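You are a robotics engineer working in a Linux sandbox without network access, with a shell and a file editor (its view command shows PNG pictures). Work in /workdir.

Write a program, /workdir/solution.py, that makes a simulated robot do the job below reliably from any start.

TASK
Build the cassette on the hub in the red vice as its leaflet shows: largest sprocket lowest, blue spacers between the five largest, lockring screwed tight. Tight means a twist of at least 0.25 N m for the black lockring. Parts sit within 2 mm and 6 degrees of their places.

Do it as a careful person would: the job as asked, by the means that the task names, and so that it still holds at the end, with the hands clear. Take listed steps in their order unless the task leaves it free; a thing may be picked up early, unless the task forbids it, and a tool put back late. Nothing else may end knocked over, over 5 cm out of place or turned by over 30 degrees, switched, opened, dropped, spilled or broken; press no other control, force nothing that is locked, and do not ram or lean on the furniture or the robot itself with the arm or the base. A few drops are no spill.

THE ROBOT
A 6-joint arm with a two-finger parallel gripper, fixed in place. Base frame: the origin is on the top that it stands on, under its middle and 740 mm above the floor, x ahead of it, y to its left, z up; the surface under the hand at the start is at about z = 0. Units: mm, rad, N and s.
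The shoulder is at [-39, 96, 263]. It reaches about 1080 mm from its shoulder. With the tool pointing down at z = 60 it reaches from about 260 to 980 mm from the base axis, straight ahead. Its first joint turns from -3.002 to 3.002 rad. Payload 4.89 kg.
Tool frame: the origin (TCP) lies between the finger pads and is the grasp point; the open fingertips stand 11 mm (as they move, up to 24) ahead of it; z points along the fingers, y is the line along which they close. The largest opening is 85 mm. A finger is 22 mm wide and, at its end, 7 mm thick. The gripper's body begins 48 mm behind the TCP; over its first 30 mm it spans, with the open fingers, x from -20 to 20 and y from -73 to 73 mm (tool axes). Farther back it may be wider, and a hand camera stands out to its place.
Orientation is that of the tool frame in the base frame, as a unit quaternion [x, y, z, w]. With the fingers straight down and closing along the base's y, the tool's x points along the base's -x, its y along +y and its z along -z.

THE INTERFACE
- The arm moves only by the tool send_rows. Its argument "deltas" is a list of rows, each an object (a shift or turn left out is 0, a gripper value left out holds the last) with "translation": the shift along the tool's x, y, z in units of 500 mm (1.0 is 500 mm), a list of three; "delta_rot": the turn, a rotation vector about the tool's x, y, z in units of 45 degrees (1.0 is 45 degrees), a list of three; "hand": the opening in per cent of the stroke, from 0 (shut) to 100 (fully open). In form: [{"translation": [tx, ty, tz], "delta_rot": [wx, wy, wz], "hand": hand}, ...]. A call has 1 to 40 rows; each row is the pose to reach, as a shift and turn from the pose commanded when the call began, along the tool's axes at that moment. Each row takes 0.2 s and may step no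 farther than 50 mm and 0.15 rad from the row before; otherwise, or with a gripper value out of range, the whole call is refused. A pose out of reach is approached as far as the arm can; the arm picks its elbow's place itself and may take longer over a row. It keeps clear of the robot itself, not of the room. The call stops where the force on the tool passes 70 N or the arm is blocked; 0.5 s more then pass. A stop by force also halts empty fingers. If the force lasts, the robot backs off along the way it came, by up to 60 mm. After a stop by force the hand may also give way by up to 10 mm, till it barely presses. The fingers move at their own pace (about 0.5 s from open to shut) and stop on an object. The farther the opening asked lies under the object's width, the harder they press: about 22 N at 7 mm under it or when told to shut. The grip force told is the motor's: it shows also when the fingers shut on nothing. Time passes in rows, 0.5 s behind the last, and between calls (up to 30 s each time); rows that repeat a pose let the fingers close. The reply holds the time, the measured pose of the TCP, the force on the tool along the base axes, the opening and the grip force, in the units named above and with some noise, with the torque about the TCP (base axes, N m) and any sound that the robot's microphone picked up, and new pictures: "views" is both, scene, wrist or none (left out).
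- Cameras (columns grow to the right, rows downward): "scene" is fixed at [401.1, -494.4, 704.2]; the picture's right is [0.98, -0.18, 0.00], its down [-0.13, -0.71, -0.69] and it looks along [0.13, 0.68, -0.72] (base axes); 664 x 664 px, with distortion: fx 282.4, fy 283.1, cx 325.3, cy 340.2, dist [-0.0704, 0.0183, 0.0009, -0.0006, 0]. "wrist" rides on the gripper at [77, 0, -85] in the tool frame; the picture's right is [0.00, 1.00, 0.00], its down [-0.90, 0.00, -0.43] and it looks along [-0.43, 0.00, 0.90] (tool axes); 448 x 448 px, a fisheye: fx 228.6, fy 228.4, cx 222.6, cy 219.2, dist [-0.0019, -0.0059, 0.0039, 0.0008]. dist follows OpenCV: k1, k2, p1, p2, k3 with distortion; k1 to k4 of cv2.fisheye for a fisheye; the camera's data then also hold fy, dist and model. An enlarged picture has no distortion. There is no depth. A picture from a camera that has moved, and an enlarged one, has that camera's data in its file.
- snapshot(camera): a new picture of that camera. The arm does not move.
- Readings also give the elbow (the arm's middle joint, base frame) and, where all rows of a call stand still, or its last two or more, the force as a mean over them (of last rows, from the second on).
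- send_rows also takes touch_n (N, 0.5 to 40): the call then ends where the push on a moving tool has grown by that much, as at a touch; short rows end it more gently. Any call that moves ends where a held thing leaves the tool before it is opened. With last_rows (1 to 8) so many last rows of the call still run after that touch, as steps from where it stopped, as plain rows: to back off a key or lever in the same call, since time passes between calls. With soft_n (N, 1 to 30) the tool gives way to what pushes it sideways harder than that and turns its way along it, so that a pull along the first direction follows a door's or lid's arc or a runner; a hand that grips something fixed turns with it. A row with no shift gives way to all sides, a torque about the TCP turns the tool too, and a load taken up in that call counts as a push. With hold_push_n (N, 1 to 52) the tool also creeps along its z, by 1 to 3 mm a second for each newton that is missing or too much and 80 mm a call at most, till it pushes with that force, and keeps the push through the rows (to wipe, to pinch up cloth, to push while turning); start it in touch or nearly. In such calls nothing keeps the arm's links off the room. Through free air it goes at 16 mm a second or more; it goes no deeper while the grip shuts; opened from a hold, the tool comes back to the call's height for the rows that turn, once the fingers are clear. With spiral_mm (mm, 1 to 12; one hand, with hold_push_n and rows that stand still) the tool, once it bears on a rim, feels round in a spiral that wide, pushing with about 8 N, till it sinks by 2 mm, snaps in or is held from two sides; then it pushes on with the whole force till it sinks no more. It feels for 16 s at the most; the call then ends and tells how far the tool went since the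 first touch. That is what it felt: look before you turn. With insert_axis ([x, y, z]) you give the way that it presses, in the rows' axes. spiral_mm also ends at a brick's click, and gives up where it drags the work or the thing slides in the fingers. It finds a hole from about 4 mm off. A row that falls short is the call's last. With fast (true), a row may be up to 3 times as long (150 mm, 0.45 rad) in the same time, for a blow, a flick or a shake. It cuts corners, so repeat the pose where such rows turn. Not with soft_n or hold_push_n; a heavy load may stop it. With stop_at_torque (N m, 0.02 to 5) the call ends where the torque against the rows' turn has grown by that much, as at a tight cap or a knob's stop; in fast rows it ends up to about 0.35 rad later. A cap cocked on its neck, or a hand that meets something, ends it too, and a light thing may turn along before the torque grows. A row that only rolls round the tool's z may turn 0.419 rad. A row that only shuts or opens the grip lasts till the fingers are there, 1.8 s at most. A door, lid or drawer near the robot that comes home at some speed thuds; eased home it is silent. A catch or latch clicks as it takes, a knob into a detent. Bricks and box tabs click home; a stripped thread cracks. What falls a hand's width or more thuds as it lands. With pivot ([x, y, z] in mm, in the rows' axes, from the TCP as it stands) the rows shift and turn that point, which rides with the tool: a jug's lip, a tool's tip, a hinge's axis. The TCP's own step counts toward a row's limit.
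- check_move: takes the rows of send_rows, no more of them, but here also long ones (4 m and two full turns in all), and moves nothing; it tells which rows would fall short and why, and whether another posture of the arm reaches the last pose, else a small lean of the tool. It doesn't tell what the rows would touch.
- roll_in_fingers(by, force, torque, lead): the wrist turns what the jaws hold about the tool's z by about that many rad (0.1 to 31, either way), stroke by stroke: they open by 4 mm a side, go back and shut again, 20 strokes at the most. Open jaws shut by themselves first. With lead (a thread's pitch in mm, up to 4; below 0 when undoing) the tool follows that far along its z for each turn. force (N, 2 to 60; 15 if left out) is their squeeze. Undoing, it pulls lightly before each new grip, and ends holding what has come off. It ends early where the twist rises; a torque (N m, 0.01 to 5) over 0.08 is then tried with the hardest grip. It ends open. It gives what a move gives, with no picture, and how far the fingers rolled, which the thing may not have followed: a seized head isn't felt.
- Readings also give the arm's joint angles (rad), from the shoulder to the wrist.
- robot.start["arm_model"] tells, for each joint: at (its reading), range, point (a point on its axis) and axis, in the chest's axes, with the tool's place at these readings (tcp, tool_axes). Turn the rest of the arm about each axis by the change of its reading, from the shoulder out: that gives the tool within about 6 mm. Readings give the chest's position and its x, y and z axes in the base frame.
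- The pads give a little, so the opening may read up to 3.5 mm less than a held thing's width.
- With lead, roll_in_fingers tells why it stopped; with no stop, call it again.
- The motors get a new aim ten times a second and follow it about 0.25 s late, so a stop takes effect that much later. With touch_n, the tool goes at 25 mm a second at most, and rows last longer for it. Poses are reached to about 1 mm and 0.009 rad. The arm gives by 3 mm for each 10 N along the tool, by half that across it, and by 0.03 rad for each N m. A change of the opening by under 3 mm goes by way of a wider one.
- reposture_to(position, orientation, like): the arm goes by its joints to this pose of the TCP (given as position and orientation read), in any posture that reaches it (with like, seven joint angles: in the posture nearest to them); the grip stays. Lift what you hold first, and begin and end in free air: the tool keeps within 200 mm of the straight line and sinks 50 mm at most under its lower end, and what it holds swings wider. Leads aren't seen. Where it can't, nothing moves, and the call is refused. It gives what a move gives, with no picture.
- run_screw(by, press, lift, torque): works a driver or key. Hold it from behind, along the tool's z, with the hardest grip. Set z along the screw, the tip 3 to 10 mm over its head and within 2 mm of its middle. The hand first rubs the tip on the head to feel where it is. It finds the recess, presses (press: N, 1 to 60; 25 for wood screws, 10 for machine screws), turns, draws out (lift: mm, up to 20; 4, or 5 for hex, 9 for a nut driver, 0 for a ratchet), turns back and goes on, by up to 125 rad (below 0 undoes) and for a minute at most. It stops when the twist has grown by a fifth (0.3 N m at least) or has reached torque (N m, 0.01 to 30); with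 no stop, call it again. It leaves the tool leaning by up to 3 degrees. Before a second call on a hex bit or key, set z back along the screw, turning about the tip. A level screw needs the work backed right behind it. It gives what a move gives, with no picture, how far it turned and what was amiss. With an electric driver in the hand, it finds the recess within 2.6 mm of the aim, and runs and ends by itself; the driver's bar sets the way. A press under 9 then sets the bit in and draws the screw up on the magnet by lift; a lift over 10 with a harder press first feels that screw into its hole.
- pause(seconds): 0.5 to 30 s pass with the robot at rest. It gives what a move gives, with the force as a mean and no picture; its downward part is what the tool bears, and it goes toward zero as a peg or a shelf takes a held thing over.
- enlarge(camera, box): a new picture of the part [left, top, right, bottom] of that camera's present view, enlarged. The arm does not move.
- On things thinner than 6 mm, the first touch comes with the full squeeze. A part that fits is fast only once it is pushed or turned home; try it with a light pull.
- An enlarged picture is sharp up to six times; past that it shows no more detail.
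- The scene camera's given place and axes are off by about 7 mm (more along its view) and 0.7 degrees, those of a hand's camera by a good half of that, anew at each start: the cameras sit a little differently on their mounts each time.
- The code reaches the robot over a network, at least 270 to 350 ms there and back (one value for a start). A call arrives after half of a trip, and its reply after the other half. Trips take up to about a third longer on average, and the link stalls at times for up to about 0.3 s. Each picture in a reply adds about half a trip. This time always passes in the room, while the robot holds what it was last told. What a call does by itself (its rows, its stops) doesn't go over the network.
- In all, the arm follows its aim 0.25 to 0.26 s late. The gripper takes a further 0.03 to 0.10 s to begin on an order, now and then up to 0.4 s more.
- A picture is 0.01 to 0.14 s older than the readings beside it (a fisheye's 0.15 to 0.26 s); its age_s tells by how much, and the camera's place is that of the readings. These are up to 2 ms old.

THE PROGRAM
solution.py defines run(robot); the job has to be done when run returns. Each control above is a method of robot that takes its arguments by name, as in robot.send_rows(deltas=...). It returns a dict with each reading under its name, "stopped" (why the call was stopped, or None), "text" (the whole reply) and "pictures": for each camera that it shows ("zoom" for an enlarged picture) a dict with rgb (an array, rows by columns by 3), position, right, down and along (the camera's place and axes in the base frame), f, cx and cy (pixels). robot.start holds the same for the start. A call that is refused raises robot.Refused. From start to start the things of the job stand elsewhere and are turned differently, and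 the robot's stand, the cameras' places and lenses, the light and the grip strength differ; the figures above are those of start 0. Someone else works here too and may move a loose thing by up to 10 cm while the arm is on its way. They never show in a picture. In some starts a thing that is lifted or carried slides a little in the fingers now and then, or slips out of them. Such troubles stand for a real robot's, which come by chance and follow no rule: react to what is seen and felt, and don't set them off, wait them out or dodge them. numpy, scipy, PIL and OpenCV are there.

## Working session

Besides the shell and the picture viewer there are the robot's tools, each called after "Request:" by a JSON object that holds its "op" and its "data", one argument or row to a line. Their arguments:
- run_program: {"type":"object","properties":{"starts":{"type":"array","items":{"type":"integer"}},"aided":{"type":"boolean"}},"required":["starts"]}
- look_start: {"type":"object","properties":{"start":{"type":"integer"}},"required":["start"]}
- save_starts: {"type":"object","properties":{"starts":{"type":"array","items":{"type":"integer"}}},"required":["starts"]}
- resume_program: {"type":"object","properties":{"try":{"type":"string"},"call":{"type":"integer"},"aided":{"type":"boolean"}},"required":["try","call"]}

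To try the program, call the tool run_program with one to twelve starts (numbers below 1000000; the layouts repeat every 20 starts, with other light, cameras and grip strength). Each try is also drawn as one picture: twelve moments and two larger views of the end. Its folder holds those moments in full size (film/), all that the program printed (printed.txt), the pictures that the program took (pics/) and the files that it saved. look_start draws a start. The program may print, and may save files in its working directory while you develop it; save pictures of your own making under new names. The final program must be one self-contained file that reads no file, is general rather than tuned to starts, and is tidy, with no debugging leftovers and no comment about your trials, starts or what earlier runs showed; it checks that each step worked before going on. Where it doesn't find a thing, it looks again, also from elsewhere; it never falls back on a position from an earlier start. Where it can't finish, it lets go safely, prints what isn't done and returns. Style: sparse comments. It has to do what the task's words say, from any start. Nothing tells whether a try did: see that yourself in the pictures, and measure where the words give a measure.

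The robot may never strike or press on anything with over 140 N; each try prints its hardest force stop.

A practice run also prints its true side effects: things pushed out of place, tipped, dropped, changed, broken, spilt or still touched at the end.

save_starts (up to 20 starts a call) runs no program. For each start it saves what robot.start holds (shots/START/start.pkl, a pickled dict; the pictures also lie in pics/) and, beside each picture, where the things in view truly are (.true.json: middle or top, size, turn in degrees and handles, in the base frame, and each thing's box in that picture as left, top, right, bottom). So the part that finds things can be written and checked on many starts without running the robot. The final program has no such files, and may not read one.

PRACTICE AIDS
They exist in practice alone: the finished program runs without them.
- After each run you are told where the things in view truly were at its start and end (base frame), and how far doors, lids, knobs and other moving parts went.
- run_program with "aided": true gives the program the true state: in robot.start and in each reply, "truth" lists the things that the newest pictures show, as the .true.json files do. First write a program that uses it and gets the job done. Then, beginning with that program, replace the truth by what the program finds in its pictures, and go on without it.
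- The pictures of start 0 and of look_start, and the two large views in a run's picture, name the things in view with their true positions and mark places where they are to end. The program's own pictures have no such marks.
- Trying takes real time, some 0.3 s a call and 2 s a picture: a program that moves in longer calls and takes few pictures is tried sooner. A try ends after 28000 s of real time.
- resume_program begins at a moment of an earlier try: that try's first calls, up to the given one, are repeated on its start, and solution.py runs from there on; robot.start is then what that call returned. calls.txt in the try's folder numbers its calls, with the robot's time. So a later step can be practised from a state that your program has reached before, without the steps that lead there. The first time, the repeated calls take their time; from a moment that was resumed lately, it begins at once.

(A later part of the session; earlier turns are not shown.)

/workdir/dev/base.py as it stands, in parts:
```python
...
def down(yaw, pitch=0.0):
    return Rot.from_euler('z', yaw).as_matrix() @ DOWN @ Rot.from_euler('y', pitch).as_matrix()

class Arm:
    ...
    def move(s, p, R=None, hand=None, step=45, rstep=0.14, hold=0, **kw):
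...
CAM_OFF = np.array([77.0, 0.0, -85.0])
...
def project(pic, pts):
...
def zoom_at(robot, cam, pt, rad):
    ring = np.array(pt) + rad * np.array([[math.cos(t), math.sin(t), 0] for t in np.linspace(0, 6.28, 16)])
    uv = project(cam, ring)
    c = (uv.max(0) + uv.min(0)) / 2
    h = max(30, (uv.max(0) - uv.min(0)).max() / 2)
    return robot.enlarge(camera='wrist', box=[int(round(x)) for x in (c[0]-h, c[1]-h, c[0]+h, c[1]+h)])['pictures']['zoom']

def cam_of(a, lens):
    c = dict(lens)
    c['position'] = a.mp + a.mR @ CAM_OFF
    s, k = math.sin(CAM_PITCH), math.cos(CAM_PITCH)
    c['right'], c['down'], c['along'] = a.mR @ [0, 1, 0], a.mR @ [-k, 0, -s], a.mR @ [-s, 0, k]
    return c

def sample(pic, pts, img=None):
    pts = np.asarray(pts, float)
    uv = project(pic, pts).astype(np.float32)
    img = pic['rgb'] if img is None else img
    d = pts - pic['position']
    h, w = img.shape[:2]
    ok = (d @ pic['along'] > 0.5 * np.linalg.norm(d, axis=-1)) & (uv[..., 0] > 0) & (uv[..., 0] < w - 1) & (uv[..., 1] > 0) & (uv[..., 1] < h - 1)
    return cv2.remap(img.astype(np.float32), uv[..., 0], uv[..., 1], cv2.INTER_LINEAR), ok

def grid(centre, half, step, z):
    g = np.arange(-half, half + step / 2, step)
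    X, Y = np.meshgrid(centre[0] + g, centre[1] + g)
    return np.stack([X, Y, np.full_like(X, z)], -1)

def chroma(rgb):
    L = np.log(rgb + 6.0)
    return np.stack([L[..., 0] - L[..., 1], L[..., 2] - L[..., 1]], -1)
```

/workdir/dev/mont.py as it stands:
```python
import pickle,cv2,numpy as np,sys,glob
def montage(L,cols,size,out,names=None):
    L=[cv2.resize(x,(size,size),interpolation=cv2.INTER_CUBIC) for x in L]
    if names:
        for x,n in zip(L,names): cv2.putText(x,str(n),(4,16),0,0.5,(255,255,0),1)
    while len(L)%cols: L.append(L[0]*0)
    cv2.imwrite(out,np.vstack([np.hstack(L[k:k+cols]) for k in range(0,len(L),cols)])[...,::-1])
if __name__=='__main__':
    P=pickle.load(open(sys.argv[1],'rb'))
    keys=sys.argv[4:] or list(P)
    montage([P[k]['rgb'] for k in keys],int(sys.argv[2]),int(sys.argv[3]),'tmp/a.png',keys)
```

View /workdir/tmp/a.png

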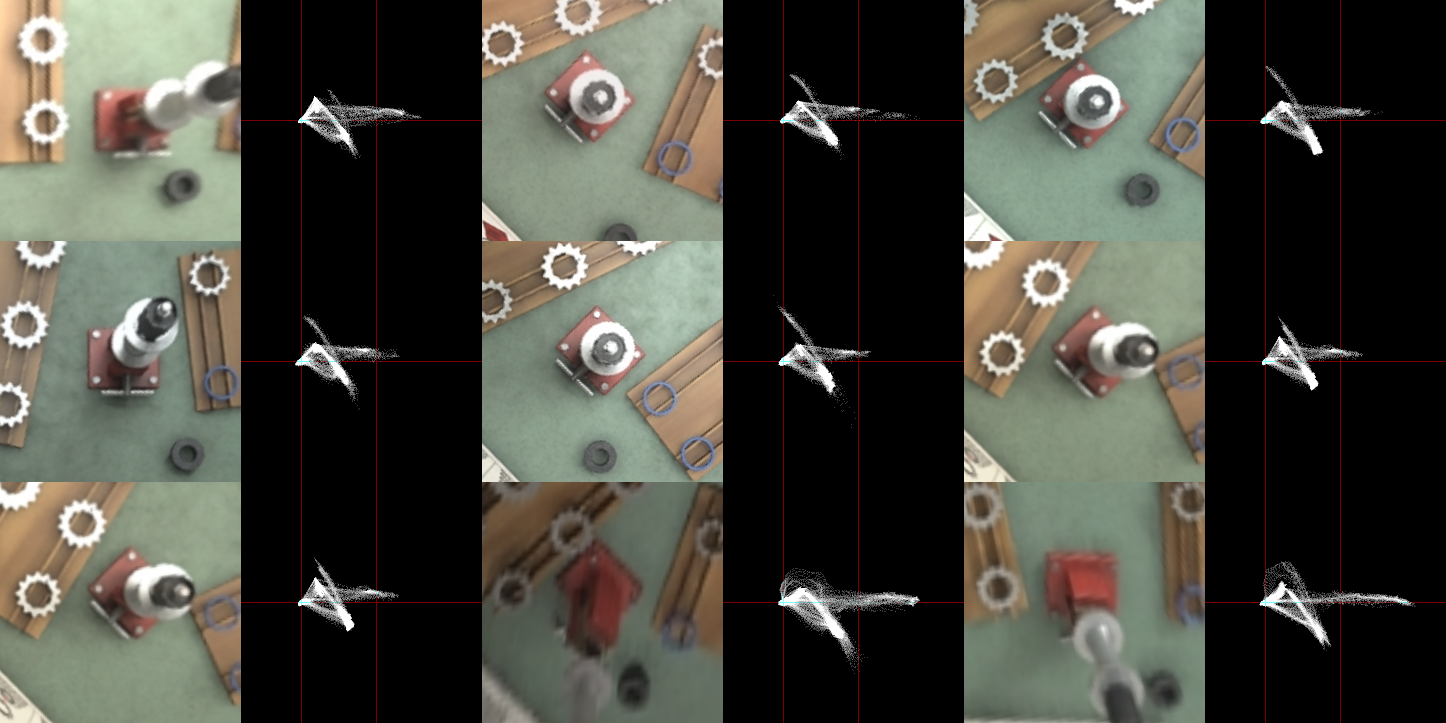

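```bash
cd /workdir; cat >> dev/base.py <<'EOF'

GREEN = np.array([-0.115, -0.12])

def white_of(rgb, ok):
    ch = chroma(rgb)
    green = ok & (ch[..., 0] < -0.04) & (ch.sum(-1) < -0.13) & (rgb[..., 1] > 40)
    return np.median(ch[green], axis=0) - GREEN if green.sum() > 200 else np.zeros(2)

def colours(rgb, white):
    a, b = np.moveaxis(chroma(rgb) - white, -1, 0)
    return dict(table=np.hypot(a - GREEN[0], b - GREEN[1]) < 0.09, red=(a > 0.22) & (b > -0.42 * a),
                wood=(a > 0.1) & (b < -0.75 * a), blue=(b - a > 0.2) & (b > 0.1))

def vice_guesses(pic):
    pts = grid((0, 0), 1000, 4, 15)
    rgb, ok = sample(pic, pts)
    r = np.hypot(pts[..., 0], pts[..., 1])
    ok &= (r > 250) & (r < 1000)
    m = colours(rgb, white_of(rgb, ok))
    box = lambda m, n: cv2.blur((m & ok).astype(np.float32), (n, n))
    score = np.sqrt(np.maximum(box(m['red'], 21), 0)) * box(m['table'], 51) * (0.02 + box(m['wood'], 91))
    out = []
    for k in range(3):
        j, i = np.unravel_index(score.argmax(), score.shape)
        if score[j, i] < 1e-3: break
        near = np.hypot(*np.moveaxis(pts[..., :2] - pts[j, i, :2], -1, 0))
        out.append((pts[m['red'] & ok & (near < 80)].mean(0)[:2].round(), round(float(score[j, i]), 4)))
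        score[near < 120] = 0
    return out
EOF
sed -i 's/uv = project(pic, pts).astype(np.float32)/uv = project(pic, pts).clip(-9, 9999).astype(np.float32)/' dev/base.py
cat > dev/g3.py <<'EOF'
exec(open('dev/base.py').read())
for i in range(20):
    s=pickle.load(open(f'shots/{i}/start.pkl','rb'))
    print(i, *vice_guesses(s['pictures']['scene']), '|', *vice_guesses(s['pictures']['wrist'])[:1])
EOF
python3 dev/g3.py 2>&1 | sed 's/array//g'
cat > dev/e6.py <<'EOF'
def run(robot):
    a = Arm(robot)
    lens = robot.start['pictures']['wrist']
    truth = robot.start['truth']
    truth = truth['things'] if isinstance(truth, dict) else truth
    T = {t['name']: t for t in truth}
    P = {}
    def keep(n, pic):
        P[n] = pic; pic['tcp'] = a.mp.copy(); pic['R'] = a.mR.copy()
    def z(n, pt, rad): keep(n, zoom_at(robot, cam_of(a, lens), pt, rad))
    def camto(c, yaw=0, pitch=0):
        R = down(yaw, pitch); a.move(np.array(c) - R @ CAM_OFF, R)
    g = vice_guesses(robot.start['pictures']['scene'])[0][0]
    az = math.atan2(g[1], g[0])
    for k, yaw in enumerate([az, az + 1.57]):
        a.move([g[0], g[1], 350], down(yaw))
        keep(f'ov{k}', robot.snapshot(camera='wrist')['pictures']['wrist'])
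        for j, box in enumerate([[20, 40, 240, 260], [208, 40, 428, 260]]):
            keep(f'ov{k}{j}', robot.enlarge(camera='wrist', box=box)['pictures']['zoom'])
    camto([g[0], g[1], 400], az); z('hub0', [g[0], g[1], 100], 90)
    pts = grid(g, 100, 1, 5); rgb, ok = sample(P['hub0'], pts)
    red = colours(rgb, white_of(rgb, ok))['red'] & ok
    red = cv2.morphologyEx(red.astype(np.uint8), cv2.MORPH_OPEN, np.ones((3, 3))) > 0
    g = np.array(cv2.minAreaRect(pts[red][:, :2].astype(np.float32))[0]); print('vice', g)
    H = np.array([g[0], g[1], 135])
    for k, yaw in enumerate([az, az + 1.57]):
        camto([g[0], g[1], 300], yaw); z(f'hubt{k}', H, 36)
    for k, (yaw, pitch) in enumerate([(az + 1.57, -0.3), (az, -0.3), (az, 0), (az - 1.2, 0)]):
        R = down(yaw, pitch); a.move(H - R @ [0, 0, 70], R); z(f'hubs{k}', H - [0, 0, 10], 42)
    c = np.array(T['eighteen-tooth sprocket']['centre']); print(c)
    a.move([c[0], c[1], 210], down(az))
    for k, (yaw, pitch, h) in enumerate([(az, 0, 50), (az, 0.4, 100), (az + 1.5, 0.0, 130), (az + 1.5, -0.2, 70), (az - 1.2, 0.3, 70), (az - 1.2, 0, 130)]):
        R = down(yaw, pitch); a.move(c - R @ [0, 0, h], R); z(f'cal{k}', c, 48)
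    a.move([c[0], c[1], 210], down(az))
    for n, name, r in [('s17', 'seventeen-tooth sprocket', 48), ('s15', 'fifteen-tooth sprocket', 45), ('s14', 'fourteen-tooth sprocket', 42), ('s16', 'sixteen-tooth sprocket', 45), ('s13', 'thirteen-tooth sprocket', 40), ('s12', 'twelve-tooth sprocket', 40), ('sp', 'sprocket spacer', 34), ('lock', 'black lockring', 34)]:
        if name not in T: continue
        c = np.array(T[name]['centre']); a.move([c[0], c[1], 210], down(az - (0.0 if n in ('sp', 'lock') else 0))); z(n, c, r)
        P[n]['true'] = T[name]
    pickle.dump(P, open('P.pkl', 'wb'))
EOF
cat dev/base.py dev/e6.py > solution.py
```

```text
0 (([645., 234.]), 0.1394) (([653., 458.]), 0.007) (([744., 464.]), 0.0045) | (([633., 285.]), 0.0428)
1 (([284., 628.]), 0.1182) (([239., 889.]), 0.0167) (([ -9., 747.]), 0.0074) | (([263., 616.]), 0.1113)
2 (([285., 597.]), 0.1227) (([481., 639.]), 0.0087) (([376., 624.]), 0.0046) | (([265., 623.]), 0.0921)
3 (([603., 292.]), 0.0891) (([597., 465.]), 0.0129) (([715., 478.]), 0.0056) | (([588., 301.]), 0.1375)
4 (([263., 648.]), 0.085) (([223., 896.]), 0.0097) (([168., 834.]), 0.0046) | (([310., 619.]), 0.0307)
5 (([534., 241.]), 0.1686) (([958.,  80.]), 0.0216) (([-262.,  183.]), 0.0109) | (([540., 241.]), 0.137)
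6 (([624., 230.]), 0.1093) (([769.,  71.]), 0.0116) (([641., 155.]), 0.0077) | (([598., 229.]), 0.0133)
7 (([601., 288.]), 0.1564) (([637., 314.]), 0.0083) (([810., 250.]), 0.0069) |
8 (([586., 228.]), 0.1584) (([990.,  64.]), 0.0116) (([805., 460.]), 0.0046) | (([572., 250.]), 0.1198)
9 (([547., 276.]), 0.1498) (([960., 113.]), 0.0173) (([-243.,  212.]), 0.0131) | (([543., 294.]), 0.1433)
10 (([648., 249.]), 0.1461) (([802., 479.]), 0.0087) (([895., 233.]), 0.0053) | (([626., 257.]), 0.0898)
11 (([590., 228.]), 0.1455) (([987.,  58.]), 0.019) (([760., 442.]), 0.0078) | (([616., 302.]), 0.0102)
12 (([279., 638.]), 0.0837) (([200., 832.]), 0.0072) (([-48., 686.]), 0.0062) | (([276., 618.]), 0.0973)
13 (([631., 252.]), 0.1524) (([647., 475.]), 0.0068) (([845., 157.]), 0.005) | (([639., 247.]), 0.1148)
14 (([591., 263.]), 0.131) (([772., 233.]), 0.0094) (([740., 140.]), 0.0058) | (([588., 245.]), 0.1215)
15 (([579., 284.]), 0.104) (([663., 475.]), 0.015) (([747., 484.]), 0.0104) | (([584., 249.]), 0.129)
16 (([258., 639.]), 0.0916) (([227., 886.]), 0.0153) (([-11., 739.]), 0.0077) | (([262., 620.]), 0.1094)
17 (([584., 213.]), 0.169) (([601., 439.]), 0.0106) (([990.,  48.]), 0.0099) | (([575., 262.]), 0.085)
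18 (([562., 276.]), 0.1606) (([748., 212.]), 0.0109) (([740.,  60.]), 0.0059) | (([529., 258.]), 0.097)
19 (([256., 647.]), 0.0899) (([  6., 769.]), 0.0099) (([245., 906.]), 0.0094) | (([277., 623.]), 0.123)
```

Request:
{"op": "run_program", "data": {
  "starts": [0,2,3,12,8,15],
  "aided": true
}}

```text
start 0: the program ran to its end; ended at 72 s after 52 calls; force stops 0; side effects: none; picture: runs/007_start0/film.png
truly, at the start (base frame, mm): eighteen-tooth sprocket middle [396.0, 68.0, 15.0], turned -13.0 degrees; sprocket spacer middle [789.0, 268.0, 15.0], turned -3.0 degrees; seventeen-tooth sprocket middle [420.0, 170.0, 15.0], turned -13.0 degrees; sprocket spacer middle [866.0, 119.0, 15.0], turned -3.0 degrees; sixteen-tooth sprocket middle [444.0, 270.0, 15.0], turned -13.0 degrees; sprocket spacer middle [870.0, 194.0, 15.0], turned -3.0 degrees; fifteen-tooth sprocket middle [493.0, 45.0, 15.0], turned -13.0 degrees; sprocket spacer middle [874.0, 268.0, 15.0], turned -3.0 degrees; fourteen-tooth sprocket middle [517.0, 147.0, 15.0], turned -13.0 degrees; thirteen-tooth sprocket middle [541.0, 247.0, 16.0], turned -13.0 degrees; twelve-tooth sprocket middle [781.0, 133.0, 16.0], turned -3.0 degrees; black lockring middle [755.0, 385.0, 7.0], turned 18.0 degrees; leaflet middle [75.0, 542.0, 133.0], turned 0.0 degrees; ball ring middle [280.0, 348.0, 8.0], turned 0.0 degrees; leaflet middle [551.0, 533.0, 133.0], turned 1.0 degrees; large ball cage middle [185.0, 383.0, 3.0], turned 0.0 degrees
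truly, at the end (base frame, mm): eighteen-tooth sprocket middle [396.0, 68.0, 15.0], turned -13.0 degrees; sprocket spacer middle [789.0, 268.0, 15.0], turned -3.0 degrees; seventeen-tooth sprocket middle [420.0, 170.0, 15.0], turned -13.0 degrees; sprocket spacer middle [866.0, 119.0, 15.0], turned -3.0 degrees; sixteen-tooth sprocket middle [444.0, 270.0, 15.0], turned -13.0 degrees; sprocket spacer middle [870.0, 194.0, 15.0], turned -3.0 degrees; fifteen-tooth sprocket middle [493.0, 45.0, 15.0], turned -13.0 degrees; sprocket spacer middle [874.0, 268.0, 15.0], turned -3.0 degrees; fourteen-tooth sprocket middle [517.0, 147.0, 15.0], turned -13.0 degrees; thirteen-tooth sprocket middle [541.0, 247.0, 16.0], turned -13.0 degrees; twelve-tooth sprocket middle [781.0, 133.0, 16.0], turned -3.0 degrees; black lockring middle [755.0, 385.0, 7.0], turned 18.0 degrees; leaflet middle [551.0, 533.0, 133.0], turned 1.0 degrees; spacer rest middle [827.0, 196.0, 7.0], turned -3.0 degrees; valve core box middle [985.0, 173.0, 12.0], turned -5.0 degrees; sprocket rest middle [469.0, 159.0, 7.0], turned -13.0 degrees
vice [650.  262.5]
[396.  68.  15.]

start 2: the program ran to its end; ended at 76 s after 52 calls; force stops 0; side effects: none; picture: runs/007_start2/film.png
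truly, at the start (base frame, mm): eighteen-tooth sprocket middle [249.0, 405.0, 15.0], turned 45.0 degrees; sprocket spacer middle [383.0, 676.0, 15.0], turned 18.0 degrees; seventeen-tooth sprocket middle [174.0, 479.0, 15.0], turned 45.0 degrees; sprocket spacer middle [509.0, 565.0, 15.0], turned 18.0 degrees; sixteen-tooth sprocket middle [101.0, 551.0, 15.0], turned 45.0 degrees; sprocket spacer middle [486.0, 636.0, 15.0], turned 18.0 degrees; fifteen-tooth sprocket middle [319.0, 476.0, 15.0], turned 45.0 degrees; sprocket spacer middle [462.0, 707.0, 15.0], turned 18.0 degrees; fourteen-tooth sprocket middle [245.0, 550.0, 15.0], turned 45.0 degrees; thirteen-tooth sprocket middle [171.0, 622.0, 16.0], turned 45.0 degrees; twelve-tooth sprocket middle [425.0, 547.0, 16.0], turned 18.0 degrees; black lockring middle [324.0, 764.0, 7.0], turned 107.0 degrees; sprocket rest middle [210.0, 514.0, 7.0], turned 45.0 degrees; spacer rest middle [445.0, 623.0, 7.0], turned 18.0 degrees; gear ring middle [15.0, 380.0, 15.0], turned 45.0 degrees; planet cage middle [79.0, 316.0, 14.0], turned 45.0 degrees
truly, at the end (base frame, mm): eighteen-tooth sprocket middle [249.0, 405.0, 15.0], turned 45.0 degrees; sprocket spacer middle [383.0, 676.0, 15.0], turned 18.0 degrees; seventeen-tooth sprocket middle [174.0, 479.0, 15.0], turned 45.0 degrees; sprocket spacer middle [509.0, 565.0, 15.0], turned 18.0 degrees; sixteen-tooth sprocket middle [101.0, 551.0, 15.0], turned 45.0 degrees; sprocket spacer middle [486.0, 636.0, 15.0], turned 18.0 degrees; fifteen-tooth sprocket middle [319.0, 476.0, 15.0], turned 45.0 degrees; sprocket spacer middle [462.0, 707.0, 15.0], turned 18.0 degrees; fourteen-tooth sprocket middle [245.0, 550.0, 15.0], turned 45.0 degrees; thirteen-tooth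 sprocket middle [171.0, 622.0, 16.0], turned 45.0 degrees; twelve-tooth sprocket middle [425.0, 547.0, 16.0], turned 18.0 degrees; black lockring middle [324.0, 764.0, 7.0], turned 107.0 degrees; spacer rest middle [445.0, 623.0, 7.0], turned 18.0 degrees; leaflet middle [76.0, 842.0, 133.0], turned 45.0 degrees; valve core box middle [574.0, 819.0, 12.0], turned 40.0 degrees; sprocket rest middle [210.0, 514.0, 7.0], turned 45.0 degrees
vice [279.5        645.50006104]
[249. 405.  15.]

start 3: the program ran to its end; ended at 71 s after 52 calls; force stops 0; side effects: none; picture: runs/007_start3/film.png
truly, at the start (base frame, mm): eighteen-tooth sprocket middle [380.0, 107.0, 15.0], turned -1.0 degrees; sprocket spacer middle [742.0, 321.0, 16.0], turned 8.0 degrees; seventeen-tooth sprocket middle [381.0, 212.0, 15.0], turned -1.0 degrees; sprocket spacer middle [847.0, 190.0, 16.0], turned 8.0 degrees; sixteen-tooth sprocket middle [383.0, 315.0, 15.0], turned -1.0 degrees; sprocket spacer middle [836.0, 264.0, 16.0], turned 8.0 degrees; fifteen-tooth sprocket middle [480.0, 106.0, 15.0], turned -1.0 degrees; sprocket spacer middle [825.0, 338.0, 16.0], turned 8.0 degrees; fourteen-tooth sprocket middle [481.0, 211.0, 15.0], turned -1.0 degrees; thirteen-tooth sprocket middle [483.0, 314.0, 16.0], turned -1.0 degrees; twelve-tooth sprocket middle [761.0, 187.0, 16.0], turned 8.0 degrees; black lockring middle [659.0, 393.0, 7.0], turned 27.0 degrees
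truly, at the end (base frame, mm): eighteen-tooth sprocket middle [380.0, 107.0, 15.0], turned -1.0 degrees; sprocket spacer middle [742.0, 321.0, 16.0], turned 8.0 degrees; seventeen-tooth sprocket middle [381.0, 212.0, 15.0], turned -1.0 degrees; sprocket spacer middle [847.0, 190.0, 16.0], turned 8.0 degrees; sixteen-tooth sprocket middle [383.0, 315.0, 15.0], turned -1.0 degrees; sprocket spacer middle [836.0, 264.0, 16.0], turned 8.0 degrees; fifteen-tooth sprocket middle [480.0, 106.0, 15.0], turned -1.0 degrees; sprocket spacer middle [825.0, 338.0, 16.0], turned 8.0 degrees; fourteen-tooth sprocket middle [481.0, 211.0, 15.0], turned -1.0 degrees; thirteen-tooth sprocket middle [483.0, 314.0, 16.0], turned -1.0 degrees; twelve-tooth sprocket middle [761.0, 187.0, 16.0], turned 8.0 degrees; black lockring middle [659.0, 393.0, 7.0], turned 27.0 degrees; spacer rest middle [794.0, 258.0, 7.0], turned 8.0 degrees; leaflet middle [471.0, 570.0, 133.0], turned 0.0 degrees; sprocket rest middle [431.0, 211.0, 7.0], turned -1.0 degrees; valve core box middle [935.0, 223.0, 12.0], turned -5.0 degrees
vice [596.  305.5]
[380. 107.  15.]

start 12: the program ran to its end; ended at 68 s after 52 calls; force stops 0; side effects: none; picture: runs/007_start12/film.png
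truly, at the start (base frame, mm): eighteen-tooth sprocket middle [282.0, 416.0, 15.0], turned 56.0 degrees; sprocket spacer middle [400.0, 680.0, 15.0], turned 32.0 degrees; seventeen-tooth sprocket middle [195.0, 475.0, 15.0], turned 56.0 degrees; sprocket spacer middle [549.0, 603.0, 15.0], turned 32.0 degrees; sixteen-tooth sprocket middle [109.0, 533.0, 15.0], turned 56.0 degrees; sprocket spacer middle [509.0, 666.0, 15.0], turned 32.0 degrees; fifteen-tooth sprocket middle [338.0, 499.0, 15.0], turned 56.0 degrees; sprocket spacer middle [469.0, 730.0, 15.0], turned 32.0 degrees; fourteen-tooth sprocket middle [251.0, 558.0, 15.0], turned 56.0 degrees; thirteen-tooth sprocket middle [165.0, 616.0, 16.0], turned 56.0 degrees; twelve-tooth sprocket middle [472.0, 566.0, 16.0], turned 32.0 degrees; black lockring middle [352.0, 751.0, 7.0], turned 70.0 degrees; sprocket rest middle [223.0, 517.0, 7.0], turned 56.0 degrees; spacer rest middle [473.0, 644.0, 7.0], turned 32.0 degrees; planet cage middle [79.0, 316.0, 14.0], turned 45.0 degrees
truly, at the end (base frame, mm): eighteen-tooth sprocket middle [282.0, 416.0, 15.0], turned 56.0 degrees; sprocket spacer middle [400.0, 680.0, 15.0], turned 32.0 degrees; seventeen-tooth sprocket middle [195.0, 475.0, 15.0], turned 56.0 degrees; sprocket spacer middle [549.0, 603.0, 15.0], turned 32.0 degrees; sixteen-tooth sprocket middle [109.0, 533.0, 15.0], turned 56.0 degrees; sprocket spacer middle [509.0, 666.0, 15.0], turned 32.0 degrees; fifteen-tooth sprocket middle [338.0, 499.0, 15.0], turned 56.0 degrees; sprocket spacer middle [469.0, 730.0, 15.0], turned 32.0 degrees; fourteen-tooth sprocket middle [251.0, 558.0, 15.0], turned 56.0 degrees; thirteen-tooth sprocket middle [165.0, 616.0, 16.0], turned 56.0 degrees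; twelve-tooth sprocket middle [472.0, 566.0, 16.0], turned 32.0 degrees; black lockring middle [352.0, 751.0, 7.0], turned 70.0 degrees; spacer rest middle [473.0, 644.0, 7.0], turned 32.0 degrees; valve core box middle [574.0, 819.0, 12.0], turned 40.0 degrees; leaflet middle [61.0, 829.0, 133.0], turned 43.0 degrees; sprocket rest middle [223.0, 517.0, 7.0], turned 56.0 degrees
vice [280.5        643.00006104]
[282. 416.  15.]

start 8: the program ran to its end; ended at 71 s after 52 calls; force stops 0; side effects: none; picture: runs/007_start8/film.png
truly, at the start (base frame, mm): eighteen-tooth sprocket middle [431.0, 27.0, 15.0], turned 27.0 degrees; sprocket spacer middle [746.0, 269.0, 16.0], turned -16.0 degrees; seventeen-tooth sprocket middle [383.0, 120.0, 15.0], turned 27.0 degrees; sprocket spacer middle [789.0, 107.0, 16.0], turned -16.0 degrees; sixteen-tooth sprocket middle [336.0, 212.0, 15.0], turned 27.0 degrees; sprocket spacer middle [809.0, 179.0, 16.0], turned -16.0 degrees; fifteen-tooth sprocket middle [520.0, 72.0, 15.0], turned 27.0 degrees; sprocket spacer middle [829.0, 251.0, 16.0], turned -16.0 degrees; fourteen-tooth sprocket middle [472.0, 166.0, 15.0], turned 27.0 degrees; thirteen-tooth sprocket middle [425.0, 258.0, 16.0], turned 27.0 degrees; twelve-tooth sprocket middle [710.0, 139.0, 16.0], turned -16.0 degrees; black lockring middle [717.0, 359.0, 7.0], turned 15.0 degrees; sprocket rest middle [427.0, 143.0, 7.0], turned 27.0 degrees; gear ring middle [229.0, 258.0, 15.0], turned 0.0 degrees; planet cage middle [229.0, 168.0, 14.0], turned 0.0 degrees
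truly, at the end (base frame, mm): eighteen-tooth sprocket middle [431.0, 27.0, 15.0], turned 27.0 degrees; sprocket spacer middle [746.0, 269.0, 16.0], turned -16.0 degrees; seventeen-tooth sprocket middle [383.0, 120.0, 15.0], turned 27.0 degrees; sprocket spacer middle [789.0, 107.0, 16.0], turned -16.0 degrees; sixteen-tooth sprocket middle [336.0, 212.0, 15.0], turned 27.0 degrees; sprocket spacer middle [809.0, 179.0, 16.0], turned -16.0 degrees; fifteen-tooth sprocket middle [520.0, 72.0, 15.0], turned 27.0 degrees; sprocket spacer middle [829.0, 251.0, 16.0], turned -16.0 degrees; fourteen-tooth sprocket middle [472.0, 166.0, 15.0], turned 27.0 degrees; thirteen-tooth sprocket middle [425.0, 258.0, 16.0], turned 27.0 degrees; twelve-tooth sprocket middle [710.0, 139.0, 16.0], turned -16.0 degrees; black lockring middle [717.0, 359.0, 7.0], turned 15.0 degrees; leaflet middle [699.0, 535.0, 133.0], turned 5.0 degrees; spacer rest middle [768.0, 190.0, 7.0], turned -16.0 degrees; valve core box middle [934.0, 173.0, 12.0], turned -5.0 degrees; rim tape box middle [1019.0, 188.0, 12.0], turned 4.0 degrees
vice [598.  257.5]
[431.  27.  15.]

start 15: the program ran to its end; ended at 67 s after 52 calls; force stops 0; side effects: none; picture: runs/007_start15/film.png
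truly, at the start (base frame, mm): eighteen-tooth sprocket middle [396.0, 96.0, 15.0], turned 11.0 degrees; sprocket spacer middle [719.0, 292.0, 16.0], turned -7.0 degrees; seventeen-tooth sprocket middle [375.0, 199.0, 15.0], turned 11.0 degrees; sprocket spacer middle [787.0, 138.0, 16.0], turned -7.0 degrees; sixteen-tooth sprocket middle [354.0, 300.0, 15.0], turned 11.0 degrees; sprocket spacer middle [796.0, 212.0, 16.0], turned -7.0 degrees; fifteen-tooth sprocket middle [494.0, 116.0, 15.0], turned 11.0 degrees; sprocket spacer middle [804.0, 287.0, 16.0], turned -7.0 degrees; fourteen-tooth sprocket middle [473.0, 219.0, 15.0], turned 11.0 degrees; thirteen-tooth sprocket middle [452.0, 320.0, 16.0], turned 11.0 degrees; twelve-tooth sprocket middle [704.0, 158.0, 16.0], turned -7.0 degrees; black lockring middle [679.0, 380.0, 7.0], turned 9.0 degrees; sprocket rest middle [424.0, 209.0, 7.0], turned 11.0 degrees; gear ring middle [230.0, 258.0, 15.0], turned 0.0 degrees; planet cage middle [230.0, 168.0, 14.0], turned 0.0 degrees; ball ring middle [230.0, 348.0, 8.0], turned 0.0 degrees
truly, at the end (base frame, mm): eighteen-tooth sprocket middle [396.0, 96.0, 15.0], turned 11.0 degrees; sprocket spacer middle [719.0, 292.0, 16.0], turned -7.0 degrees; seventeen-tooth sprocket middle [375.0, 199.0, 15.0], turned 11.0 degrees; sprocket spacer middle [787.0, 138.0, 16.0], turned -7.0 degrees; sixteen-tooth sprocket middle [354.0, 300.0, 15.0], turned 11.0 degrees; sprocket spacer middle [796.0, 212.0, 16.0], turned -7.0 degrees; fifteen-tooth sprocket middle [494.0, 116.0, 15.0], turned 11.0 degrees; sprocket spacer middle [804.0, 287.0, 16.0], turned -7.0 degrees; fourteen-tooth sprocket middle [473.0, 219.0, 15.0], turned 11.0 degrees; thirteen-tooth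 sprocket middle [452.0, 320.0, 16.0], turned 11.0 degrees; twelve-tooth sprocket middle [704.0, 158.0, 16.0], turned -7.0 degrees; black lockring middle [679.0, 380.0, 7.0], turned 9.0 degrees; leaflet middle [556.0, 541.0, 133.0], turned 0.0 degrees; spacer rest middle [753.0, 217.0, 7.0], turned -7.0 degrees; sprocket rest middle [424.0, 209.0, 7.0], turned 11.0 degrees; valve core box middle [935.0, 173.0, 12.0], turned -5.0 degrees
vice [606.5 259.5]
[396.  96.  15.]
```

```bash
cd /workdir; python3 - <<'EOF'
import pickle,sys
sys.path.insert(0,'dev')
from mont import montage
L=[]
for s in [2,3,12,8]:
    P=pickle.load(open(f'runs/007_start{s}/P.pkl','rb'))
    L+=[P[k]['rgb'] for k in ['ov0','hub0','hubt0','hubs0','cal1','lock']]
montage(L,6,300,'tmp/a.png')
import numpy as np
for s in [2,3]:
  P=pickle.load(open(f'runs/007_start{s}/P.pkl','rb'))
  m=np.array([p['R'].T@(p['position']-p['tcp']) for p in P.values()]);print(m.mean(0),m.std(0)); print(m[:12,0].round(2))
EOF
```

```text
[ 77.10380876  -0.11004671 -84.03533252] [0.27236004 0.47283862 0.21720351]
[77.22 77.4  77.4  76.73 76.73 76.73 77.09 77.35 76.76 76.85 77.04 77.38]
[ 77.00154562  -0.24136539 -84.12034407] [0.30210256 0.32459096 0.28019061]
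[77.09 77.09 77.09 77.3  77.3  77.25 77.2  77.09 76.92 77.58 77.   76.86]
```

View /workdir/tmp/a.png

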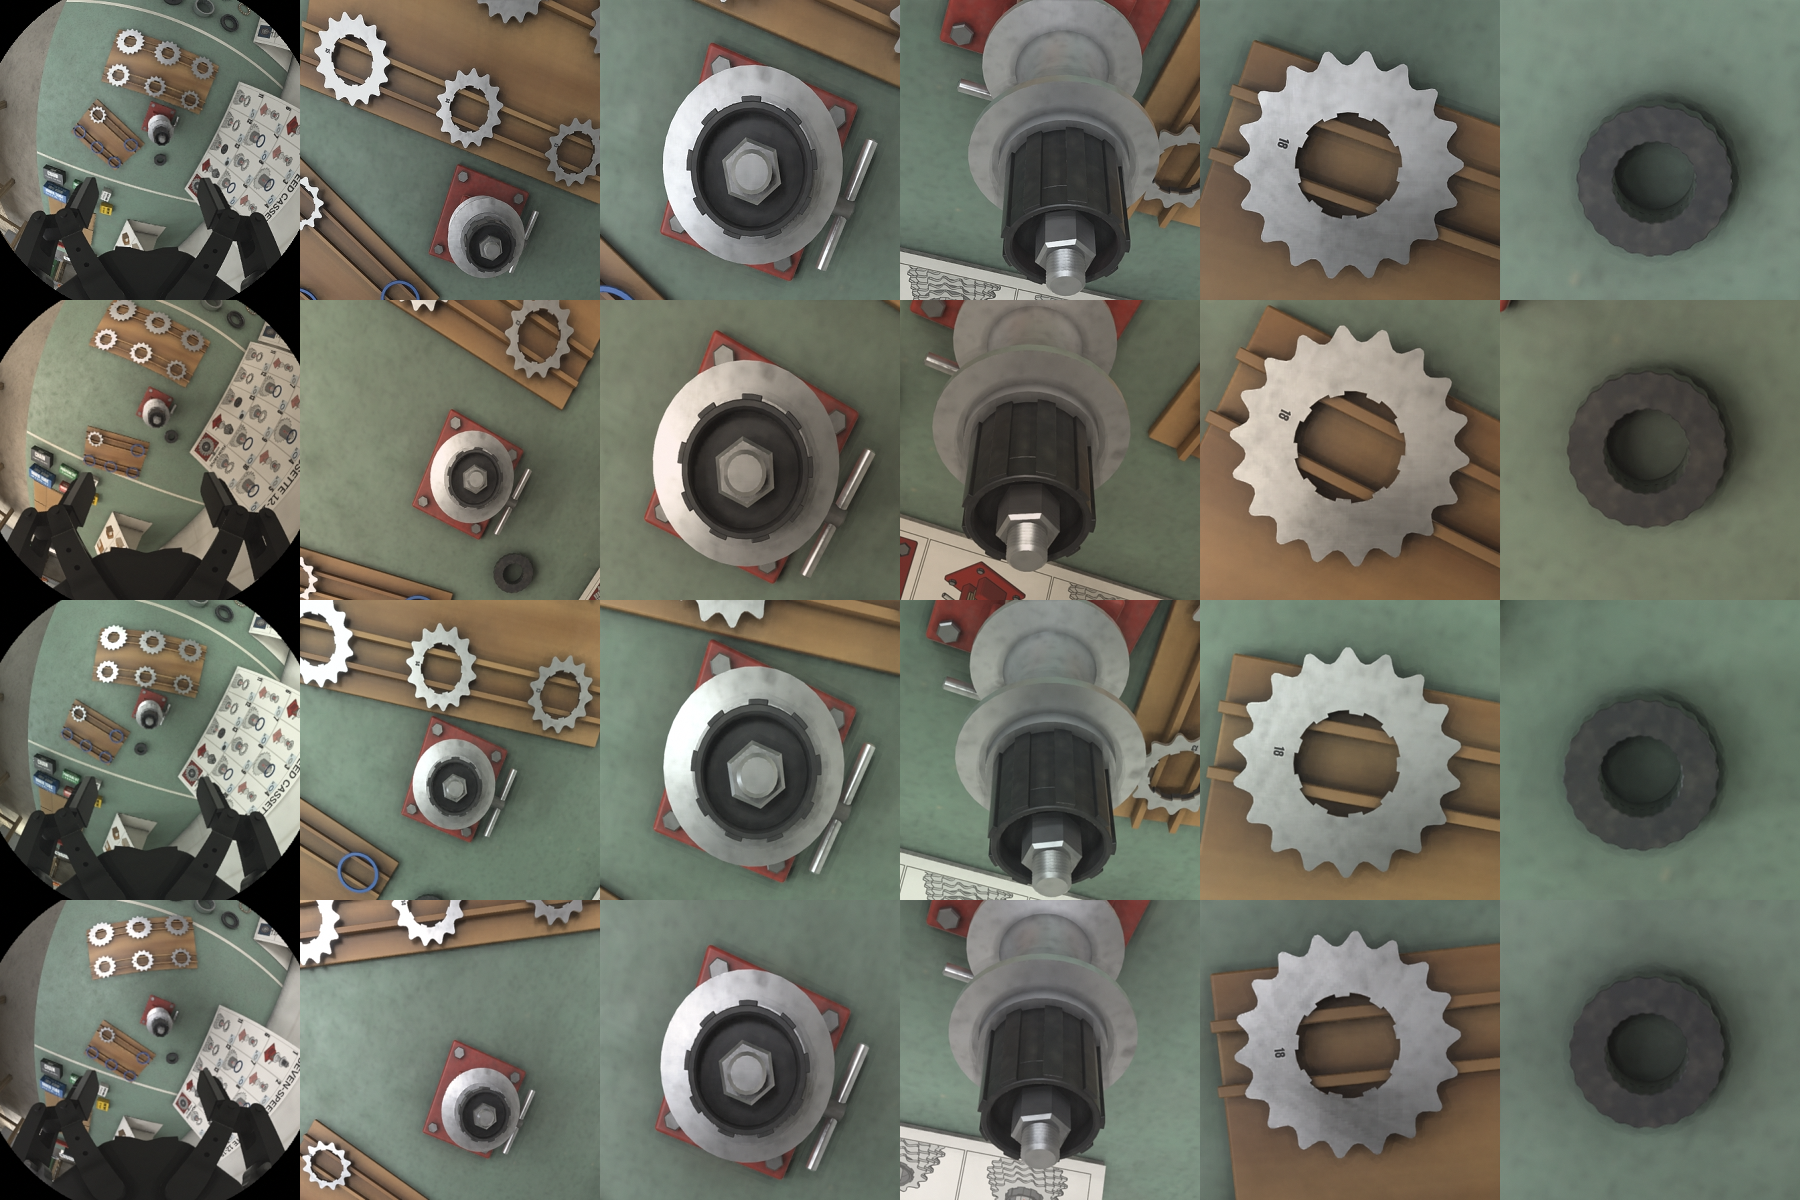

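```bash
cd /workdir; cat > dev/g5.py <<'EOF'
exec(open('dev/base.py').read())
from scipy import ndimage as ndi
def load(s): return pickle.load(open(f'runs/007_start{s}/P.pkl','rb'))
def polar_pts(c,r,t): return np.stack([c[0]+r[:,None]*np.cos(t),c[1]+r[:,None]*np.sin(t),np.full((len(r),len(t)),c[2])],-1)
if __name__=='__main__':
  P=load(12)
  rows=[]
  for k,N,z in [('cal1',18,16),('s17',17,16),('s16',16,16),('s15',15,16),('s14',14,16),('s13',13,19),('s12',12,19)]:
    pic=P[k]; c0=P[k].get('true',{'centre':[282,416]})['centre']
    pts=grid(c0,48,0.1,z); rgb,ok=sample(pic,pts)
    ch=chroma(rgb)-white_of(*sample(P['ov0'],grid(c0,300,2,0)))
    grey=(np.hypot(ch[...,0],ch[...,1])<0.13)&ok
    grey=cv2.morphologyEx(grey.astype(np.uint8),cv2.MORPH_OPEN,np.ones((7,7)))
    lab,n=ndi.label(grey); m=lab==np.argmax(np.bincount(lab.ravel())[1:])+1
    hole=ndi.binary_fill_holes(m)&~m; lab,n=ndi.label(hole); hole=lab==np.argmax(np.bincount(lab.ravel())[1:])+1
    c=pts[hole].mean(0)
    t=np.arange(N*48)*2*np.pi/(N*48); r=np.arange(14,40,0.02)
    g=sample(pic,polar_pts(c,r,t))[0].mean(-1)
    d=ndi.gaussian_filter1d(g,5,axis=0,order=1)
    Rp=12.7/2/math.sin(math.pi/N)
    sel=(r>Rp-5.5)&(r<Rp+2)
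    ro=r[sel][d[sel].argmin(0)]
    f=(ro*np.exp(-1j*N*t)).sum(); ph=-np.angle(f)/N
    prof=np.median(np.interp((t+ph)%(2*np.pi),t,ro).reshape(N,48),0)
    sel=r<18; ri=r[sel][d[sel].argmax(0)]
    f9=(ri*np.exp(-9j*t)).sum()
    print(N,round(Rp,2),'tooth',np.degrees(ph).round(1),'slot',np.degrees(-np.angle(f9)/9).round(1),P[k].get('true',{}).get('yaw'),'bore',np.percentile(ri,[20,70]).round(2)); print('  ',((prof[:25]+np.roll(prof[::-1],1)[:25])/2-Rp).round(2)[::2])
EOF
python3 dev/g5.py
```

```text
18 36.57 tooth 5.9 slot 16.0 None bore [16.16 17.3 ]
   [ 0.64  0.59  0.27 -0.25 -1.   -1.78 -2.4  -2.93 -3.45 -3.81 -3.99 -4.13
 -4.2 ]
17 34.56 tooth 2.9 slot 15.8 56.0 bore [16.26 17.44]
   [ 0.93  0.91  0.59  0.07 -0.71 -1.49 -2.11 -2.65 -3.15 -3.55 -3.72 -3.88
 -3.98]
16 32.55 tooth -0.4 slot 15.7 56.0 bore [16.22 17.32]
   [ 0.94  0.9   0.59  0.11 -0.7  -1.46 -2.13 -2.67 -3.16 -3.58 -3.73 -3.89
 -3.95]
15 30.54 tooth -4.1 slot 15.8 56.0 bore [16.28 17.42]
   [ 1.01  0.97  0.61  0.16 -0.67 -1.48 -2.08 -2.63 -3.14 -3.51 -3.67 -3.81
 -3.89]
14 28.54 tooth -8.5 slot 16.0 56.0 bore [16.3  17.46]
   [ 1.    0.96  0.61  0.12 -0.71 -1.41 -2.08 -2.59 -3.12 -3.52 -3.66 -3.82
 -3.91]
13 26.53 tooth -13.3 slot 15.8 56.0 bore [16.28 17.42]
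   [ 0.97  0.97  0.57  0.09 -0.64 -1.46 -2.08 -2.62 -3.15 -3.54 -3.7  -3.85
 -3.93]
12 24.53 tooth -12.8 slot -7.9 32.0 bore [16.3  17.46]
   [ 1.    0.96  0.66  0.14 -0.69 -1.39 -2.03 -2.58 -3.09 -3.49 -3.69 -3.84
 -3.85]
```

```bash
cd /workdir; cat > dev/fit.py <<'EOF'
from scipy import ndimage as ndi
from scipy.optimize import least_squares

TOOTH = [1.0, 0.96, 0.6, 0.12, -0.69, -1.42, -2.08, -2.6, -3.12, -3.52, -3.68, -3.83, -3.9]
def pitch_radius(n): return 6.35 / math.sin(math.pi / n)
def tooth_radius(n, t):
    return pitch_radius(n) + np.interp(np.abs((t * n / math.tau) % 1 - 0.5) * 24, np.arange(13), TOOTH)
def outline(radius, t, z, inward=False):
    f = lambda t: np.stack([radius(t) * np.cos(t), radius(t) * np.sin(t), np.full_like(t, z)], -1)
    T = f(t + 0.004) - f(t - 0.004)
    T /= np.linalg.norm(T, axis=1, keepdims=True)
    return np.hstack([f(t), -T if inward else T])
def circle(r, z, n=72, inward=False):
    return outline(lambda t: r + 0 * t, np.arange(n) * math.tau / n, z, inward)
def splines(r_on, r_off, half, z, inward=False):
    k = np.arange(9)[:, None] * 40.0
    on = np.radians(k + np.linspace(-half + 2, half - 2, 5)).ravel()
    off = np.radians(k + np.linspace(half + 2, 38 - half, 5)).ravel()
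    out = [outline(lambda t: r_on + 0 * t, on, z, inward), outline(lambda t: r_off + 0 * t, off, z, inward)]
    for s in (-1, 1):
        t = np.radians(k + s * half).ravel()
        e = np.stack([np.cos(t), np.sin(t), 0 * t], -1)
        for w in (0.35, 0.65):
            out.append(np.hstack([e * (r_on * w + r_off * (1 - w)) + [0, 0, z], e * (s if inward else -s)]))
    return np.vstack(out)
def sprocket_model(n):
    return np.vstack([outline(lambda t: tooth_radius(n, t), (np.arange(n * 12) + 0.5) * math.tau / (n * 12), 0), splines(17.42, 16.28, 12, 0, True)])

def corrected(pic, err):
    A = np.array([pic['right'], pic['down'], pic['along']]).T
    A = Rot.from_matrix(A).as_matrix()
    B = A @ Rot.from_rotvec(err[3:6]).as_matrix()
    out = dict(pic, position=pic['position'] + A @ err[:3], right=B[:, 0], down=B[:, 1], along=B[:, 2])
    if len(err) > 6: out['f'] = pic['f'] * (1 + err[6])
    return out

def place(model, pose):
    R = Rot.from_rotvec([pose[3], pose[4], 0]).as_matrix() @ Rot.from_euler('z', pose[5]).as_matrix()
    return model[:, :3] @ R.T + pose[:3], model[:, 3:6] @ R.T

def find_edges(pic, X, T, reach):
    uv = project(pic, X)
    t = project(pic, X + 0.1 * T) - uv
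    n = np.stack([t[:, 1], -t[:, 0]], -1) / np.linalg.norm(t, axis=1, keepdims=True)
    s = np.arange(-reach - 3, reach + 3.1, 0.5)
    at = (uv[:, None] + n[:, None] * s[:, None]).astype(np.float32)
    L = np.sqrt(cv2.remap(pic['rgb'].astype(np.float32), at[..., 0], at[..., 1], cv2.INTER_LINEAR, borderMode=cv2.BORDER_REPLICATE) + 4)
    g = ndi.gaussian_filter1d(L, 1.6, axis=1, order=1)
    lum = g.mean(-1)
    e = np.sqrt(lum ** 2 + 3 * ((g - lum[..., None]) ** 2).sum(-1))
    peak = np.zeros_like(e)
    peak[:, 1:-1] = e[:, 1:-1] * ((e[:, 1:-1] >= e[:, 2:]) & (e[:, 1:-1] >= e[:, :-2]))
    k = (peak * (np.abs(s) <= reach) * np.exp(-0.5 * (s / reach) ** 2)).argmax(1).clip(1, len(s) - 2)
    i = np.arange(len(k))
    a, b, c = e[i, k - 1], e[i, k], e[i, k + 1]
    d = s[k] + 0.25 * (a - c) / np.minimum(a - 2 * b + c, -1e-6)
    h, w = pic['rgb'].shape[:2]
    ok = (peak[i, k] > 0.06) & (np.abs(s[k]) <= reach) & (uv.min(1) > 3) & (uv[:, 0] < w - 4) & (uv[:, 1] < h - 4)
    return uv + n * d[:, None], n, ok

def fit1(model, pic, pose, free=(0, 1, 2, 3, 4, 5), reaches=(10, 6, 3, 2)):
    pose = np.array(pose, float); free = list(free)
    for reach in reaches:
        q, n, ok = find_edges(pic, *place(model, pose), reach)
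        def res(x):
            p = pose.copy(); p[free] = x
            return ((project(pic, place(model[ok], p)[0]) - q[ok]) * n[ok]).sum(1)
        sol = least_squares(res, pose[free], loss='cauchy', f_scale=reach / 5, x_scale=np.array([1, 1, 1, .03, .03, .03])[free], max_nfev=12)
        pose[free] = sol.x
    return pose, (np.abs(sol.fun) < 0.7).sum() / len(model), np.median(np.abs(sol.fun))

def coarse_sprocket(pic, white, c, n, search=15):
    step = 0.5
    R = pitch_radius(n)
    pts = grid(c, R + 6 + search, step, c[2]); rgb, ok = sample(pic, pts)
    ch = chroma(rgb) - white
    g = (np.clip((0.17 - np.hypot(ch[..., 0], ch[..., 1])) / 0.08, 0, 1) * ok).astype(np.float32)
    q = grid((0, 0), R + 6, step, 0); r = np.hypot(q[..., 0], q[..., 1])
    tpl = ((r > 17) & (r < R - 2)).astype(np.float32) - ((r < 16) | ((r > R) & (r < R + 5)))
    m = cv2.matchTemplate(g, tpl.astype(np.float32), cv2.TM_CCORR)
    j, i = np.unravel_index(m.argmax(), m.shape)
    c = pts[j + len(q) // 2, i + len(q) // 2]
    return c
EOF
cat > dev/g6.py <<'EOF'
exec(open('dev/base.py').read()); exec(open('dev/fit.py').read())
def load(s): return pickle.load(open(f'runs/007_start{s}/P.pkl','rb'))
T18={0:(396,68,-13),2:(249,405,45),3:(380,107,-1),12:(282,416,56),8:(431,27,27),15:(396,96,11)}
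ERR={}
for s,(x,y,yaw) in T18.items():
    P=load(s); white=white_of(*sample(P['ov0'],grid((x,y),300,2,0)))
    M=sprocket_model(18); obs=[]
    for k in range(6):
        pic=P[f'cal{k}']
        c=coarse_sprocket(pic,white,[x,y,16],18)
        pose,q,med=fit1(M,pic,[*c,0,0,math.radians(yaw)],reaches=(12,8,5,3,2,2))
        if s==0: print(pose.round(3),round(q,2),round(med,2))
        obs.append((pic,*find_edges(pic,*place(M,pose),2)))
    for mode in ['cam','tcp','cam+f']:
        def res(p,split=False):
            out=[]
            for pic,q,n,ok in obs:
                if mode=='tcp': pic=dict(pic,position=pic['tcp']+pic['R']@[77,0,-84.2])
                out.append(((project(corrected(pic,p[6:]),place(M[ok],p[:6])[0])-q[ok])*n[ok]).sum(1))
            return out if split else np.concatenate(out)
        sol=least_squares(res,[x,y,16,0,0,math.radians(yaw)]+[0]*(7 if mode=='cam+f' else 6),loss='soft_l1',x_scale='jac')
        print(s,mode,sol.x[:3].round(2),np.degrees(sol.x[3:6]).round(2),'err',sol.x[6:9].round(2),np.degrees(sol.x[9:12]).round(2),sol.x[12:].round(4),[round(float(np.median(np.abs(r))),2) for r in res(sol.x,True)])
        if mode=='cam': ERR[s]=sol.x[6:]
pickle.dump(ERR,open('tmp/err.pkl','wb'))
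EOF
python3 dev/g6.py
```

```text
[ 3.95948e+02  7.44790e+01  1.07210e+01 -5.00000e-03  1.50000e-02
 -2.40000e-01] 0.92 0.11
[ 3.93666e+02  7.34910e+01  1.04270e+01 -2.00000e-03  1.50000e-02
 -2.37000e-01] 0.95 0.11
[ 3.90499e+02  6.79040e+01  1.07760e+01  8.00000e-03  7.00000e-03
 -2.40000e-01] 0.78 0.24
[ 3.89831e+02  6.90970e+01  1.08160e+01 -1.00000e-03  4.00000e-03
 -2.41000e-01] 0.93 0.09
[ 4.01403e+02  7.17950e+01  1.05300e+01 -1.00000e-03  2.00000e-02
 -2.38000e-01] 0.94 0.09
[ 4.01933e+02  7.05170e+01  1.09020e+01  3.00000e-03  2.10000e-02
 -2.40000e-01] 1.0 0.11
0 cam [396.52  67.91  16.05] [  0.07   0.82 -15.36] err [-4.85  0.02 -5.61] [-0.18 -0.41  1.63] [] [0.17, 0.72, 0.52, 0.42, 0.58, 0.17]
0 tcp [396.07  68.04  15.38] [  0.07   0.57 -12.68] err [-8.22 -0.09 -4.95] [-0.22  0.67 -0.85] [] [0.3, 0.52, 0.59, 0.35, 0.21, 0.16]
0 cam+f [396.52  67.91  16.05] [  0.07   0.82 -15.36] err [-4.84  0.01 -5.53] [-0.18 -0.41  1.64] [-0.0004] [0.17, 0.72, 0.52, 0.43, 0.58, 0.17]
2 cam [249.67 404.47  15.18] [-1.22  0.56 41.45] err [ 7.35 -2.64 -1.08] [ 0.41 -2.03  3.55] [] [0.78, 0.3, 0.38, 0.39, 0.46, 0.34]
2 tcp [249.68 404.91  15.66] [-0.99  0.55 42.58] err [ 5.02 -3.9  -1.44] [ 0.06 -1.3   2.54] [] [0.32, 1.15, 0.25, 0.38, 0.33, 0.55]
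2 cam+f [249.67 404.47  15.18] [-1.22  0.56 41.45] err [ 7.35 -2.64 -1.11] [ 0.41 -2.03  3.55] [0.0002] [0.78, 0.3, 0.38, 0.39, 0.46, 0.34]
3 cam [379.4  107.13  14.61] [0.15 0.71 0.84] err [-0.53 -0.    7.44] [-0.3   0.39 -1.31] [] [0.28, 0.2, 0.23, 0.31, 0.28, 0.31]
3 tcp [379.22 107.63  14.24] [ 0.26  1.13 -3.5 ] err [ 5.31 -1.02  8.29] [-0.65 -1.52  2.72] [] [0.99, 0.31, 0.46, 0.43, 0.55, 0.34]
3 cam+f [379.4  107.13  14.62] [0.16 0.7  0.83] err [-0.52  0.04  6.77] [-0.28  0.39 -1.29] [0.0037] [0.25, 0.22, 0.23, 0.31, 0.29, 0.28]
12 cam [282.22 416.09  15.93] [-0.57  0.51 55.5 ] err [ 2.31 -4.65 -1.53] [-0.41 -0.1   0.42] [] [0.7, 0.2, 0.74, 1.35, 0.2, 0.26]
12 tcp [282.08 416.58  17.31] [-0.39  0.48 56.12] err [ 1.62 -4.88 -2.21] [-0.66  0.14 -0.17] [] [0.46, 1.16, 0.43, 0.87, 1.16, 1.88]
12 cam+f [282.23 416.09  15.97] [-0.54  0.52 55.51] err [ 2.34 -4.61 -3.54] [-0.4  -0.11  0.42] [0.0105] [0.62, 0.23, 0.74, 1.26, 0.17, 0.32]
8 cam [430.55  26.57  15.69] [-0.52  0.87 26.62] err [ 2.96  0.96 -3.16] [-0.14 -0.62  0.52] [] [0.31, 0.67, 0.43, 0.37, 0.43, 0.17]
8 tcp [430.26  26.64  14.9 ] [-0.5   0.82 27.5 ] err [ 1.62  1.14 -2.25] [-0.09 -0.24 -0.28] [] [1.24, 1.02, 0.39, 1.38, 0.17, 0.31]
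8 cam+f [430.56  26.56  15.7 ] [-0.5   0.84 26.73] err [ 2.81  1.07 -5.  ] [-0.1  -0.57  0.42] [0.0097] [0.22, 0.65, 0.42, 0.34, 0.44, 0.14]
15 cam [396.14  96.46  15.49] [-0.46  0.99  9.13] err [ 4.98 -0.86 -1.9 ] [ 0.66 -0.83  1.91] [] [0.41, 0.32, 0.38, 0.44, 0.33, 0.63]
15 tcp [396.08  96.45  15.79] [-0.47  1.14  6.82] err [ 8.   -1.25 -1.57] [ 0.41 -1.77  4.03] [] [0.73, 0.82, 0.73, 0.46, 0.57, 0.44]
15 cam+f [396.14  96.46  15.5 ] [-0.47  0.97  9.1 ] err [ 5.04 -0.8  -2.98] [ 0.68 -0.84  1.94] [0.0057] [0.39, 0.34, 0.43, 0.45, 0.35, 0.6]
```

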